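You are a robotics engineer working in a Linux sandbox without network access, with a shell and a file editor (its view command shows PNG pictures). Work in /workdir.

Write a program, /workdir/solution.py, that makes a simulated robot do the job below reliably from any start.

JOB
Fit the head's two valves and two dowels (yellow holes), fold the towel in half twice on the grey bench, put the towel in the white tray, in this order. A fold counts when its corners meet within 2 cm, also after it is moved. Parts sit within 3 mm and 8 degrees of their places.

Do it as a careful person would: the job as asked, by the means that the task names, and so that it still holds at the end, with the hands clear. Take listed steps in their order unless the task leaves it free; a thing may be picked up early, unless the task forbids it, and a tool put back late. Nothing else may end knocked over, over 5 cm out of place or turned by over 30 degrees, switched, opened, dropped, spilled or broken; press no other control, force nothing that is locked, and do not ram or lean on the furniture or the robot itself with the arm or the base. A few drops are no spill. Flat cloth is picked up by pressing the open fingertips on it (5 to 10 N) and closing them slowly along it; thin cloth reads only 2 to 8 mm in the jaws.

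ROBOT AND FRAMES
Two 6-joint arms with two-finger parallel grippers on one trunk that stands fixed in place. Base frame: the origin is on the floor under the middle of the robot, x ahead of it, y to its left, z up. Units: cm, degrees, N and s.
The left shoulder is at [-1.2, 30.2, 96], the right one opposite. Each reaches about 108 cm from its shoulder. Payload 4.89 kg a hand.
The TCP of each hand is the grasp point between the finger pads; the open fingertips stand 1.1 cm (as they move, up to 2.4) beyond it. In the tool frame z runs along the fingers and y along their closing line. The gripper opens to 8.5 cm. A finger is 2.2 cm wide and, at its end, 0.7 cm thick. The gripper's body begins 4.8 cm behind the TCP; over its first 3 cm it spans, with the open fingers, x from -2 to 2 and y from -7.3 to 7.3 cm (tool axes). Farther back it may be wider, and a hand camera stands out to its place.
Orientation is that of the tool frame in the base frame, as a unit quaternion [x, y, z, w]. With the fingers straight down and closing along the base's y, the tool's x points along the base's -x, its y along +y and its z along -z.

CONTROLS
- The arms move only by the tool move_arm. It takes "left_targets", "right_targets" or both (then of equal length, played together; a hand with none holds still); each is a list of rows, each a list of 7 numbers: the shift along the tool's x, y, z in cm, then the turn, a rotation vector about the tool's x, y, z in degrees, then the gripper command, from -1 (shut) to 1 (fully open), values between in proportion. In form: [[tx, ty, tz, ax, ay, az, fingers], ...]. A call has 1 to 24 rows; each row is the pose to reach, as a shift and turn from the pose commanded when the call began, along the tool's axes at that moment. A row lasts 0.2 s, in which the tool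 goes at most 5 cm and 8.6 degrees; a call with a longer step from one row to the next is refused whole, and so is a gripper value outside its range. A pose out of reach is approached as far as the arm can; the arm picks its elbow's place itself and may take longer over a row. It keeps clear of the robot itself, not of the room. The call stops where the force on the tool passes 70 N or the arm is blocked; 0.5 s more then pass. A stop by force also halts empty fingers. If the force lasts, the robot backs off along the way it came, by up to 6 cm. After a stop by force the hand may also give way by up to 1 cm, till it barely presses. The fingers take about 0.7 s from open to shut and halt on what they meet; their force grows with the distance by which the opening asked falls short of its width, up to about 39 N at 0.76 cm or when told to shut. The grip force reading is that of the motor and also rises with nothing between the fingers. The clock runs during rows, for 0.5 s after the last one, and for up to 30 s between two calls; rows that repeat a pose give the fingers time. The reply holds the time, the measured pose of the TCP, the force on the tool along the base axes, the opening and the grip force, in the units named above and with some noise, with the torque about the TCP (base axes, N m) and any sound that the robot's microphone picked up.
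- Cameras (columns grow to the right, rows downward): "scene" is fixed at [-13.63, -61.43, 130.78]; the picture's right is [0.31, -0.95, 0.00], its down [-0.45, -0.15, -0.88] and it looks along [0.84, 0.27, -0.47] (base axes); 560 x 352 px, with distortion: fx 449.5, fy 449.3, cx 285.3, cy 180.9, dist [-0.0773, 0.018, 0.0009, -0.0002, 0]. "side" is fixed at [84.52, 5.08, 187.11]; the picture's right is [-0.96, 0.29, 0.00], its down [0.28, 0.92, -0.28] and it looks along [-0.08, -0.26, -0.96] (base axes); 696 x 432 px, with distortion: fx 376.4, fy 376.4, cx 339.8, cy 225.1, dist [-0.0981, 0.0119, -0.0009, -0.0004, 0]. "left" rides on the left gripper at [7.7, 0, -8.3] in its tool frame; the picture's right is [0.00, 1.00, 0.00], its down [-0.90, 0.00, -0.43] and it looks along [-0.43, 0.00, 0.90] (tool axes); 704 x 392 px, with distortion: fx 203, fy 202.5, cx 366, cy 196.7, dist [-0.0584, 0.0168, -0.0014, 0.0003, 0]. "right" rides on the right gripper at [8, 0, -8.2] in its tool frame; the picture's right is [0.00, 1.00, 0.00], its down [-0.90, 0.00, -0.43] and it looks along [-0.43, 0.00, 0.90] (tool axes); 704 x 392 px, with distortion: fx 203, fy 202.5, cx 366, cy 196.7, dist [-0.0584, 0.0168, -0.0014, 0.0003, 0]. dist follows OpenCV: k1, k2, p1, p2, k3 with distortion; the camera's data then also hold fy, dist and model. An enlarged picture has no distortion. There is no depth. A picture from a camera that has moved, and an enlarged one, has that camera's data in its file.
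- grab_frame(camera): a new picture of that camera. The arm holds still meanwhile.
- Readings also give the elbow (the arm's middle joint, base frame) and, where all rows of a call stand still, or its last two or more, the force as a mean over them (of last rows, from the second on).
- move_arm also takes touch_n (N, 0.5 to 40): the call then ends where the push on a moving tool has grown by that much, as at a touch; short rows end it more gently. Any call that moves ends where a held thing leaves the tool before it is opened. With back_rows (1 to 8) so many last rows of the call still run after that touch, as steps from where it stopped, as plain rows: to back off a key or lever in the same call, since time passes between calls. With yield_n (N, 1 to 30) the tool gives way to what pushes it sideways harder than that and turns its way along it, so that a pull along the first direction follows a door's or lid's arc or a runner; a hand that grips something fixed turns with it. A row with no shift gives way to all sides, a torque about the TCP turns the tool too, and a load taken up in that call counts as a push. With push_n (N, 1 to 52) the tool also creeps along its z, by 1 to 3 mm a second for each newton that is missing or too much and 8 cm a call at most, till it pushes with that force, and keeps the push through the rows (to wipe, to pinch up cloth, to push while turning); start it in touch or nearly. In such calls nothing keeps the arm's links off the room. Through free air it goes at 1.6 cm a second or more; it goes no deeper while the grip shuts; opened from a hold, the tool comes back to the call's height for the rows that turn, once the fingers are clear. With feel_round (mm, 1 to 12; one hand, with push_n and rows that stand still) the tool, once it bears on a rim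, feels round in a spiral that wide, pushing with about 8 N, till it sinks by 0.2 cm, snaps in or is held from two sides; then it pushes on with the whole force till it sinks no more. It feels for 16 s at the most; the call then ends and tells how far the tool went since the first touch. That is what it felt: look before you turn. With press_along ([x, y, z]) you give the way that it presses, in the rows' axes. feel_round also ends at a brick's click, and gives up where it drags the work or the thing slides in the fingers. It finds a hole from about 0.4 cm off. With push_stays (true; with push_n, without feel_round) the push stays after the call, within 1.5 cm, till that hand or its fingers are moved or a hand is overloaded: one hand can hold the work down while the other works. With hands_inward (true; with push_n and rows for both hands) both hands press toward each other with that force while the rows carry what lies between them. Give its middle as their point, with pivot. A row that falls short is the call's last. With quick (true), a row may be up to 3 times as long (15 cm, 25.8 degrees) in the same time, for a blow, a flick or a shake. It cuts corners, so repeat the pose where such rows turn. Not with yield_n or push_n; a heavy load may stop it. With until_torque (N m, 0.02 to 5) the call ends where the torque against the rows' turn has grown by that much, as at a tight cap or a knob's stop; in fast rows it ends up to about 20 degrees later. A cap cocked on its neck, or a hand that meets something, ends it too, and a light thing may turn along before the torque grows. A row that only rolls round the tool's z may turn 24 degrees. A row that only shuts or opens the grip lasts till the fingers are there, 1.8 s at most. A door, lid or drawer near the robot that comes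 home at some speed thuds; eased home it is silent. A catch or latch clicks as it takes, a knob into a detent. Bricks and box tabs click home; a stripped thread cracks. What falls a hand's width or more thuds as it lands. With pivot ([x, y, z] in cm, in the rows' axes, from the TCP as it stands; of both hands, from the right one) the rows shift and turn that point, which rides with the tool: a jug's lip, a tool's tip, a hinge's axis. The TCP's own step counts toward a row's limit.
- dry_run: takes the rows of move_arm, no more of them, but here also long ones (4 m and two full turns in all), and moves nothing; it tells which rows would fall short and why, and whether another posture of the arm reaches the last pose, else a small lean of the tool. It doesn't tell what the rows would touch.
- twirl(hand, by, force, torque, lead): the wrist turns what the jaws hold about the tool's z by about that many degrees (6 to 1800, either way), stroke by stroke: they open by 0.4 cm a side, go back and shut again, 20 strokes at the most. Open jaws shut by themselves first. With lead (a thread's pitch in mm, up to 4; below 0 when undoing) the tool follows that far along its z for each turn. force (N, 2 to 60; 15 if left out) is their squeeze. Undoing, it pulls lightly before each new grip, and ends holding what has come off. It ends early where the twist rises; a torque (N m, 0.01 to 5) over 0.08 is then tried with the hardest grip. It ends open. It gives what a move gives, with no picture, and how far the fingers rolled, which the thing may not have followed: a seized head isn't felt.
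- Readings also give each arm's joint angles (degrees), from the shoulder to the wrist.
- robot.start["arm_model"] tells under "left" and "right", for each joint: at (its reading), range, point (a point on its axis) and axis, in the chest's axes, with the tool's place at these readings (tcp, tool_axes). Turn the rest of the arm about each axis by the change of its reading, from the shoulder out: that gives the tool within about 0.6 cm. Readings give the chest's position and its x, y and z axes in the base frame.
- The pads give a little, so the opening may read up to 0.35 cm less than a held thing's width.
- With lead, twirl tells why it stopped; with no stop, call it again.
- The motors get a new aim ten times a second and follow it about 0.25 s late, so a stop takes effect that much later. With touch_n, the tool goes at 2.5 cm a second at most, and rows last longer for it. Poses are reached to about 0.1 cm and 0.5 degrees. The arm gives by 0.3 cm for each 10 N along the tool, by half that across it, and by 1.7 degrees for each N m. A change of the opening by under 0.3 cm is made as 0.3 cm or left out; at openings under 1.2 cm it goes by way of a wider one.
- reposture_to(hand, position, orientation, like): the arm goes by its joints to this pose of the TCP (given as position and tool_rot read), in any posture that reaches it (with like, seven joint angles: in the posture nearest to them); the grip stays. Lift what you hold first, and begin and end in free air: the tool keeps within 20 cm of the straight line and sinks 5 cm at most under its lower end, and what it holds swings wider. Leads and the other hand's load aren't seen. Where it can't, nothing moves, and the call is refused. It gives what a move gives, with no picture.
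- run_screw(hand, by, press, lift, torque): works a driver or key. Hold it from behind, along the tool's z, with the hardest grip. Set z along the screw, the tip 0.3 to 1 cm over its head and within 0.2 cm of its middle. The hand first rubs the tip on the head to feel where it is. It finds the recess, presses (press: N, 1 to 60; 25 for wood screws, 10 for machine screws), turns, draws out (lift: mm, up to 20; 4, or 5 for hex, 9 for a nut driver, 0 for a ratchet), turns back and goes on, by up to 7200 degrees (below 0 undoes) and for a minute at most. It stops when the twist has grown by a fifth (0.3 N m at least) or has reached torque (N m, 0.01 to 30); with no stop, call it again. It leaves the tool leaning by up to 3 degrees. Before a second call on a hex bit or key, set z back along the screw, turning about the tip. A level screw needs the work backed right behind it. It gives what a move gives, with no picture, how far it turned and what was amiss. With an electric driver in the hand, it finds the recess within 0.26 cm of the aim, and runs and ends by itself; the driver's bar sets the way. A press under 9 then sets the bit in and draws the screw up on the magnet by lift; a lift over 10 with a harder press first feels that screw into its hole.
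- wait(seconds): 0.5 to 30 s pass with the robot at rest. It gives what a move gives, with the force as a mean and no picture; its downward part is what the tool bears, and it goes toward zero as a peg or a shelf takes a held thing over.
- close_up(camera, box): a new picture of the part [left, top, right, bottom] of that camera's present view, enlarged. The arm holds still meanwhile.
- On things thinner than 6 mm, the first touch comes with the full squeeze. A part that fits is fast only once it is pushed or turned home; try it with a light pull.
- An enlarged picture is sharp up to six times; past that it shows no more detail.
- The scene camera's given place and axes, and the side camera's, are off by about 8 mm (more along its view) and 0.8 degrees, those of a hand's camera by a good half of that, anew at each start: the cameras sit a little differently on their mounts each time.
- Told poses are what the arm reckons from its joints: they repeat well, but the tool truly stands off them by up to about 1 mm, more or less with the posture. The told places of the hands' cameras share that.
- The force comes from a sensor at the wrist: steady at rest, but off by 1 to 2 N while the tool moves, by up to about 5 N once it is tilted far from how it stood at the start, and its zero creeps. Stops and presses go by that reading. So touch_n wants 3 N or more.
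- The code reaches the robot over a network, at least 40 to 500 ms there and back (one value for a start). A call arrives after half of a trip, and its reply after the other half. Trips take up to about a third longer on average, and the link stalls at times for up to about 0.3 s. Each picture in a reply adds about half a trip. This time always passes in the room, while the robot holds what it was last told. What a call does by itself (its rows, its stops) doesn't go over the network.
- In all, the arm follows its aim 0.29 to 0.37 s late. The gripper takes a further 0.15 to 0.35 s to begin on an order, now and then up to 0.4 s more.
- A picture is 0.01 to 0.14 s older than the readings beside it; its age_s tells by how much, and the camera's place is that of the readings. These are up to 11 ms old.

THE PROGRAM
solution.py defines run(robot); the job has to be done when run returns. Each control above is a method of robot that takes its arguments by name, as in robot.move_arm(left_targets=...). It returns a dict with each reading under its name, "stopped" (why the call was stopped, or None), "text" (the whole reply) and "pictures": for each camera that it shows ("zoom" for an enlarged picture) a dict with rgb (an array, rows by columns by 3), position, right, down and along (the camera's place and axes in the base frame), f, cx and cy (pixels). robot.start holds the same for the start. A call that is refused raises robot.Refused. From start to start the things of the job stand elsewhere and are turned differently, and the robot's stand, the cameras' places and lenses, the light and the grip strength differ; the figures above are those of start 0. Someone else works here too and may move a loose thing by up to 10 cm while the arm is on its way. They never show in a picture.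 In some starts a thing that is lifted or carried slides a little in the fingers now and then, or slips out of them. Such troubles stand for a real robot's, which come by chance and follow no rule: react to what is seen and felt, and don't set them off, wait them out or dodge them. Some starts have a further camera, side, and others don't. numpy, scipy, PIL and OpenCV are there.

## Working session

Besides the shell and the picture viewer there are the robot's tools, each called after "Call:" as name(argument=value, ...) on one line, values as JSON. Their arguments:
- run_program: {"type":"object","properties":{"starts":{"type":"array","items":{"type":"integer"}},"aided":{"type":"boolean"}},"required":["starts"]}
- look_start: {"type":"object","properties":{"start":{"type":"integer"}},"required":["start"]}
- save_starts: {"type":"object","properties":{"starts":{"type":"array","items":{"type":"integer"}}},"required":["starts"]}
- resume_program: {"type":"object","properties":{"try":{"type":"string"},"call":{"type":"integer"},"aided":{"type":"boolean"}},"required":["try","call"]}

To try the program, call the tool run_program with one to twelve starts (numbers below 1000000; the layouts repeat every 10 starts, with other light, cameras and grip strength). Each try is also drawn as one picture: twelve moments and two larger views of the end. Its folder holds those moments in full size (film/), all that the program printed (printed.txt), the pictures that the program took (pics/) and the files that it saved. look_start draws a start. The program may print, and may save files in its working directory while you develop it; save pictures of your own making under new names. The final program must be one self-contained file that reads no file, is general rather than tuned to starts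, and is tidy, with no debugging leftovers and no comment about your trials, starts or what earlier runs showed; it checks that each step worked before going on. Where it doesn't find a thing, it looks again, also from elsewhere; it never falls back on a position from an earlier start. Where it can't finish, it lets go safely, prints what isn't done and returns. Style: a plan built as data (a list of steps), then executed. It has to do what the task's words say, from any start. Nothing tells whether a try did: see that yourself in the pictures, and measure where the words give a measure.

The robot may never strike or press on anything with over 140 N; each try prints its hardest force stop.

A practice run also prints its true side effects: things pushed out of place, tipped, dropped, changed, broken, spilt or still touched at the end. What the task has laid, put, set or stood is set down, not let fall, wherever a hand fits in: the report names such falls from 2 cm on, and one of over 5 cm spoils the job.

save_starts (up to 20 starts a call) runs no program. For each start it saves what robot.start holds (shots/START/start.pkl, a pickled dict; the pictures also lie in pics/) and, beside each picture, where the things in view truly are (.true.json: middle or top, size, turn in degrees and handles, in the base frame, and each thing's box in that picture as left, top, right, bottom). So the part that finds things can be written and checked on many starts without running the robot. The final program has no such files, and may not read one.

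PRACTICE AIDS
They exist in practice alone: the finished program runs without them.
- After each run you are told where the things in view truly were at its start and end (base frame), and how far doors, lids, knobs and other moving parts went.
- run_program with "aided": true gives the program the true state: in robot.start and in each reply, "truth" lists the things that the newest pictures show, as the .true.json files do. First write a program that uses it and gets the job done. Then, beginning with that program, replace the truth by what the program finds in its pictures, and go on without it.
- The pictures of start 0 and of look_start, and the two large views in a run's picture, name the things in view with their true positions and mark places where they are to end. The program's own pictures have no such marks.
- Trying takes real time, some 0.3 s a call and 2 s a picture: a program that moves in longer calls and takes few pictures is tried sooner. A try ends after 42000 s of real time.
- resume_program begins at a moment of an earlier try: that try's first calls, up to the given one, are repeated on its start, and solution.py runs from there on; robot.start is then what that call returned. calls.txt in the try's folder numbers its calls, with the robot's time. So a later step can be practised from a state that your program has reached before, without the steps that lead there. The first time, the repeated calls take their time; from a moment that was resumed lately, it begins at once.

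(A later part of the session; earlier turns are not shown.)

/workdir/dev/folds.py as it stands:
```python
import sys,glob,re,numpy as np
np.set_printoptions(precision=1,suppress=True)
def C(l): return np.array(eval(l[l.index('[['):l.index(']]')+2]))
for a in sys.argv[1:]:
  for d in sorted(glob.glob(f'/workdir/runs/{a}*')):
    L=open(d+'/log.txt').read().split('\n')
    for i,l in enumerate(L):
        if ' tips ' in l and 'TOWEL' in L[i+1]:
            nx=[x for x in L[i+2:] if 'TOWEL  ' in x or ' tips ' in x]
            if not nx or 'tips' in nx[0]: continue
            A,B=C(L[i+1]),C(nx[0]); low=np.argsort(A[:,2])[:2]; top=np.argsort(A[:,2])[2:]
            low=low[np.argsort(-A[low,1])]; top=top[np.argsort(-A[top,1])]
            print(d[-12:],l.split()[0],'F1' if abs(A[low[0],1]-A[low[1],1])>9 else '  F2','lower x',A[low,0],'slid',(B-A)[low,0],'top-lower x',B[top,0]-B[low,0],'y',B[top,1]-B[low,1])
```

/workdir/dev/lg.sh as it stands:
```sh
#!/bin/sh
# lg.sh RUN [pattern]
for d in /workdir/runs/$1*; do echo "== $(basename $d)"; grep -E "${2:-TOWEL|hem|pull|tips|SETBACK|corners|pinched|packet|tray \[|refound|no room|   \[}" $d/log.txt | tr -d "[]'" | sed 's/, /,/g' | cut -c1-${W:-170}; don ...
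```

Call:
run_program(starts=[42,43,44,45], aided=true)

```text
start 42: the program ran to its end; ended at 813 s after 394 calls; force stops 0; side effects: none; picture: runs/055_start42/film.png
truly, at the start (base frame, cm): scraped cylinder head middle [67.6, -44.4, 78.0], turned 116.0 degrees; big lapped valve middle [80.9, -67.0, 73.8], turned -42.0 degrees; small lapped valve middle [57.9, -70.1, 73.4], turned 103.0 degrees; dowel sleeve middle [69.0, -61.5, 77.6], turned -89.0 degrees; dowel sleeve middle [69.1, -64.9, 77.6], turned -89.0 degrees; towel middle [80.0, -12.6, 75.0], its own corners [[78.7, -17.0, 73.1], [86.2, -21.5, 74.8], [89.7, -5.8, 73.1], [68.3, 0.0, 73.1]], 33% lying open; grey bench top [83.4, -28.8, 73.0], turned -90.0 degrees; white tray top [95.7, -53.8, 73.4], turned -90.0 degrees
truly, at the end (base frame, cm): scraped cylinder head middle [67.8, -44.3, 78.0], turned 114.0 degrees; big lapped valve middle [67.6, -43.7, 77.8], turned -120.0 degrees; small lapped valve middle [70.4, -42.7, 77.7], turned 58.0 degrees; dowel sleeve middle [71.3, -39.5, 83.2], turned -92.0 degrees; dowel sleeve middle [66.7, -47.4, 83.6], turned 163.0 degrees; towel middle [80.0, -12.6, 75.0], its own corners [[78.7, -17.0, 73.1], [86.2, -21.5, 74.8], [89.7, -5.8, 73.1], [68.3, 0.0, 73.1]], 33% lying open; grey bench top [83.4, -28.8, 73.0], turned -90.0 degrees; white tray top [95.7, -53.8, 73.4], turned -90.0 degrees; valve block middle [73.8, -63.1, 75.2], turned -89.0 degrees
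press the second dowel home: the dowel is not in its bore
set the second dowel into its hole: the hand has no room at the dowel
set the second dowel into its hole: the hand has no room at the dowel
set the second dowel into its hole: the hand has no room at the dowel
set the second dowel into its hole: the hand has no room at the dowel
set the second dowel into its hole: the hand has no room at the dowel
not done: set the second dowel into its hole
not done: press the second dowel home
not done: spread the towel
not done: fold the towel in half
not done: fold the towel in half again
not done: put the towel in the tray

start 43: the program ran to its end; ended at 1065 s after 434 calls; force stops 0; side effects: none; picture: runs/055_start43/film.png
truly, at the start (base frame, cm): scraped cylinder head middle [72.7, -37.9, 78.0], turned -70.0 degrees; big lapped valve middle [72.6, -72.2, 73.8], turned -55.0 degrees; small lapped valve middle [71.4, -58.5, 73.7], turned 133.0 degrees; dowel sleeve middle [61.5, -53.4, 77.6], turned -90.0 degrees; dowel sleeve middle [61.5, -56.8, 77.6], turned -90.0 degrees; towel middle [77.8, -14.3, 74.7], its own corners [[75.9, -19.8, 73.1], [87.4, -20.1, 76.1], [87.9, -2.1, 73.5], [63.0, -10.3, 73.1]], 34% lying open; grey bench top [83.4, -28.8, 73.0], turned -90.0 degrees; white tray top [95.7, -53.8, 73.4], turned -90.0 degrees; valve block middle [66.3, -55.1, 75.2], turned -90.0 degrees
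truly, at the end (base frame, cm): scraped cylinder head middle [73.0, -37.6, 78.0], turned -70.0 degrees; big lapped valve middle [73.2, -38.1, 77.8], turned 113.0 degrees; small lapped valve middle [70.3, -38.9, 77.7], turned 46.0 degrees; dowel sleeve middle [74.4, -34.6, 83.2], turned -149.0 degrees; dowel sleeve middle [69.1, -42.1, 83.2], turned -136.0 degrees; towel middle [94.9, -53.3, 73.7], its own corners [[87.3, -43.7, 73.5], [87.9, -43.4, 74.1], [87.3, -43.9, 73.8], [87.4, -43.5, 73.7]], 26% lying open; grey bench top [83.4, -28.8, 73.0], turned -90.0 degrees; white tray top [95.7, -53.8, 73.4], turned -90.0 degrees; valve block middle [66.3, -55.1, 75.2], turned -90.0 degrees

start 44: the program ran to its end; ended at 1008 s after 444 calls; force stops 0; side effects: none; picture: runs/055_start44/film.png
truly, at the start (base frame, cm): scraped cylinder head middle [68.7, -32.7, 78.0], turned 25.0 degrees; big lapped valve middle [78.5, -69.7, 73.8], turned 129.0 degrees; small lapped valve middle [70.9, -66.8, 73.7], turned -114.0 degrees; dowel sleeve middle [66.5, -54.1, 77.6], turned -72.0 degrees; dowel sleeve middle [67.5, -57.3, 77.6], turned -72.0 degrees; towel middle [80.1, -4.1, 75.0], its own corners [[80.7, -8.8, 73.1], [91.7, -9.0, 76.1], [86.3, 2.3, 73.1], [65.4, 0.1, 73.1]], 32% lying open; grey bench top [83.4, -28.8, 73.0], turned -90.0 degrees; white tray top [96.7, -55.9, 73.4], turned -91.0 degrees; valve block middle [71.6, -54.3, 75.2], turned -72.0 degrees
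truly, at the end (base frame, cm): scraped cylinder head middle [74.8, -34.9, 78.0], turned 24.0 degrees; big lapped valve middle [75.4, -34.7, 77.8], turned 172.0 degrees; small lapped valve middle [76.4, -37.5, 77.7], turned -32.0 degrees; dowel sleeve middle [79.6, -38.4, 83.2], turned -7.0 degrees; dowel sleeve middle [71.8, -33.8, 83.2], turned 49.0 degrees; towel middle [77.7, -4.3, 73.4], its own corners [[63.7, 12.1, 73.1], [61.5, -17.3, 73.5], [83.4, -21.0, 74.6], [82.1, 8.2, 73.9]], 59% lying open; grey bench top [83.4, -28.8, 73.0], turned -90.0 degrees; white tray top [96.7, -55.9, 73.4], turned -91.0 degrees; valve block middle [71.6, -54.3, 75.2], turned -72.0 degrees
spread the towel: the fingers missed the towel
fold the towel in half: the towel's lower edge does not lie where it should
fold the towel in half: the towel has to be laid out anew
not done: fold the towel in half
not done: fold the towel in half again
not done: put the towel in the tray

start 45: the program ran to its end; ended at 773 s after 383 calls; force stops 0; side effects: none; picture: runs/055_start45/film.png
truly, at the start (base frame, cm): scraped cylinder head middle [75.7, -48.3, 78.0], turned -90.0 degrees; big lapped valve middle [60.9, -47.3, 73.8], turned -162.0 degrees; small lapped valve middle [92.4, -68.5, 73.7], turned -175.0 degrees; dowel sleeve middle [64.6, -63.1, 77.6], turned -101.0 degrees; dowel sleeve middle [63.9, -66.5, 77.6], turned -101.0 degrees; towel middle [83.0, -3.6, 74.7], its own corners [[80.9, -6.7, 73.1], [88.9, -13.1, 75.4], [98.5, -2.0, 73.2], [74.7, 9.6, 73.1]], 31% lying open; grey bench top [83.5, -28.8, 73.0], turned -90.0 degrees; white tray top [95.9, -47.5, 73.4], turned -90.0 degrees; valve block middle [69.0, -65.7, 75.2],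 turned -101.0 degrees
truly, at the end (base frame, cm): scraped cylinder head middle [75.7, -48.3, 78.0], turned -91.0 degrees; big lapped valve middle [75.7, -48.8, 77.7], turned 33.0 degrees; small lapped valve middle [72.6, -48.6, 77.7], turned -43.0 degrees; dowel sleeve middle [70.4, -51.1, 83.2], turned 128.0 degrees; dowel sleeve middle [78.0, -46.1, 83.2], turned -170.0 degrees; towel middle [95.0, -46.8, 73.8], its own corners [[87.7, -38.7, 74.8], [88.4, -37.1, 75.3], [87.4, -37.5, 75.2], [87.7, -37.5, 74.2]], 26% lying open; grey bench top [83.5, -28.8, 73.0], turned -90.0 degrees; white tray top [95.9, -47.5, 73.4], turned -90.0 degrees; valve block middle [69.0, -65.7, 75.2], turned -101.0 degrees
```

```bash
cd /workdir; W=130 dev/lg.sh 055 "SETBACK|SPREAD|ahead|drawn|left the tool|SLID" | sed 's/TOWEL.*SPREAD/SPREAD/'; python3 dev/folds.py 055
```

```text
== 055_start42
275 520s SETBACK Undone(the dowel is not in its bore) 
307 591s SETBACK Setback(the hand has no room at the dowel) 
330 647s SETBACK Setback(the hand has no room at the dowel) 
353 703s SETBACK Setback(the hand has no room at the dowel) 
372 755s SETBACK Setback(the hand has no room at the dowel) 
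391 807s SETBACK Setback(the hand has no room at the dowel) 
== 055_start43
353 848s ahead -2.25
360 862s drawn 0.2
387 941s ahead 0.07
394 953s drawn 0.0
  SPREAD 1.82
  SPREAD 1.73
  SPREAD 0.9
== 055_start44
265 538s SETBACK Setback(the fingers missed the towel) 
343 749s ahead -3.5
352 776s ahead -3.5
361 804s ahead -3.87
370 831s ahead -3.5
374 838s SETBACK Setback("the towels lower edge does not lie where it should") 
390 877s SETBACK Undone(the towel has to be laid out anew) 
== 055_start45
300 592s ahead -0.75
307 602s drawn 0.26
335 670s ahead -0.15
342 679s drawn 0.0
  SPREAD 0.92
  SPREAD 0.86
  SPREAD 1.82
/055_start43 357 F1 lower x [61.4 62. ] slid [-0.1 -0.5] top-lower x [-0.3  0.2] y [-1.  -1.4]
/055_start43 391   F2 lower x [63.7 63.1] slid [-1.3 -1.1] top-lower x [0.  1.3] y [-0.7 -1. ]
/055_start44 374 F1 lower x [62.4 60.6] slid [-4.5 -5.8] top-lower x [10.3 14.2] y [-3.2 -3.2]
/055_start45 304 F1 lower x [62.9 63.4] slid [-0.1 -0.6] top-lower x [0.4 0.3] y [ 0.2 -0.1]
/055_start45 339   F2 lower x [63.5 63.2] slid [-0.7 -0.7] top-lower x [0.4 0.7] y [-0.6 -0.6]
```

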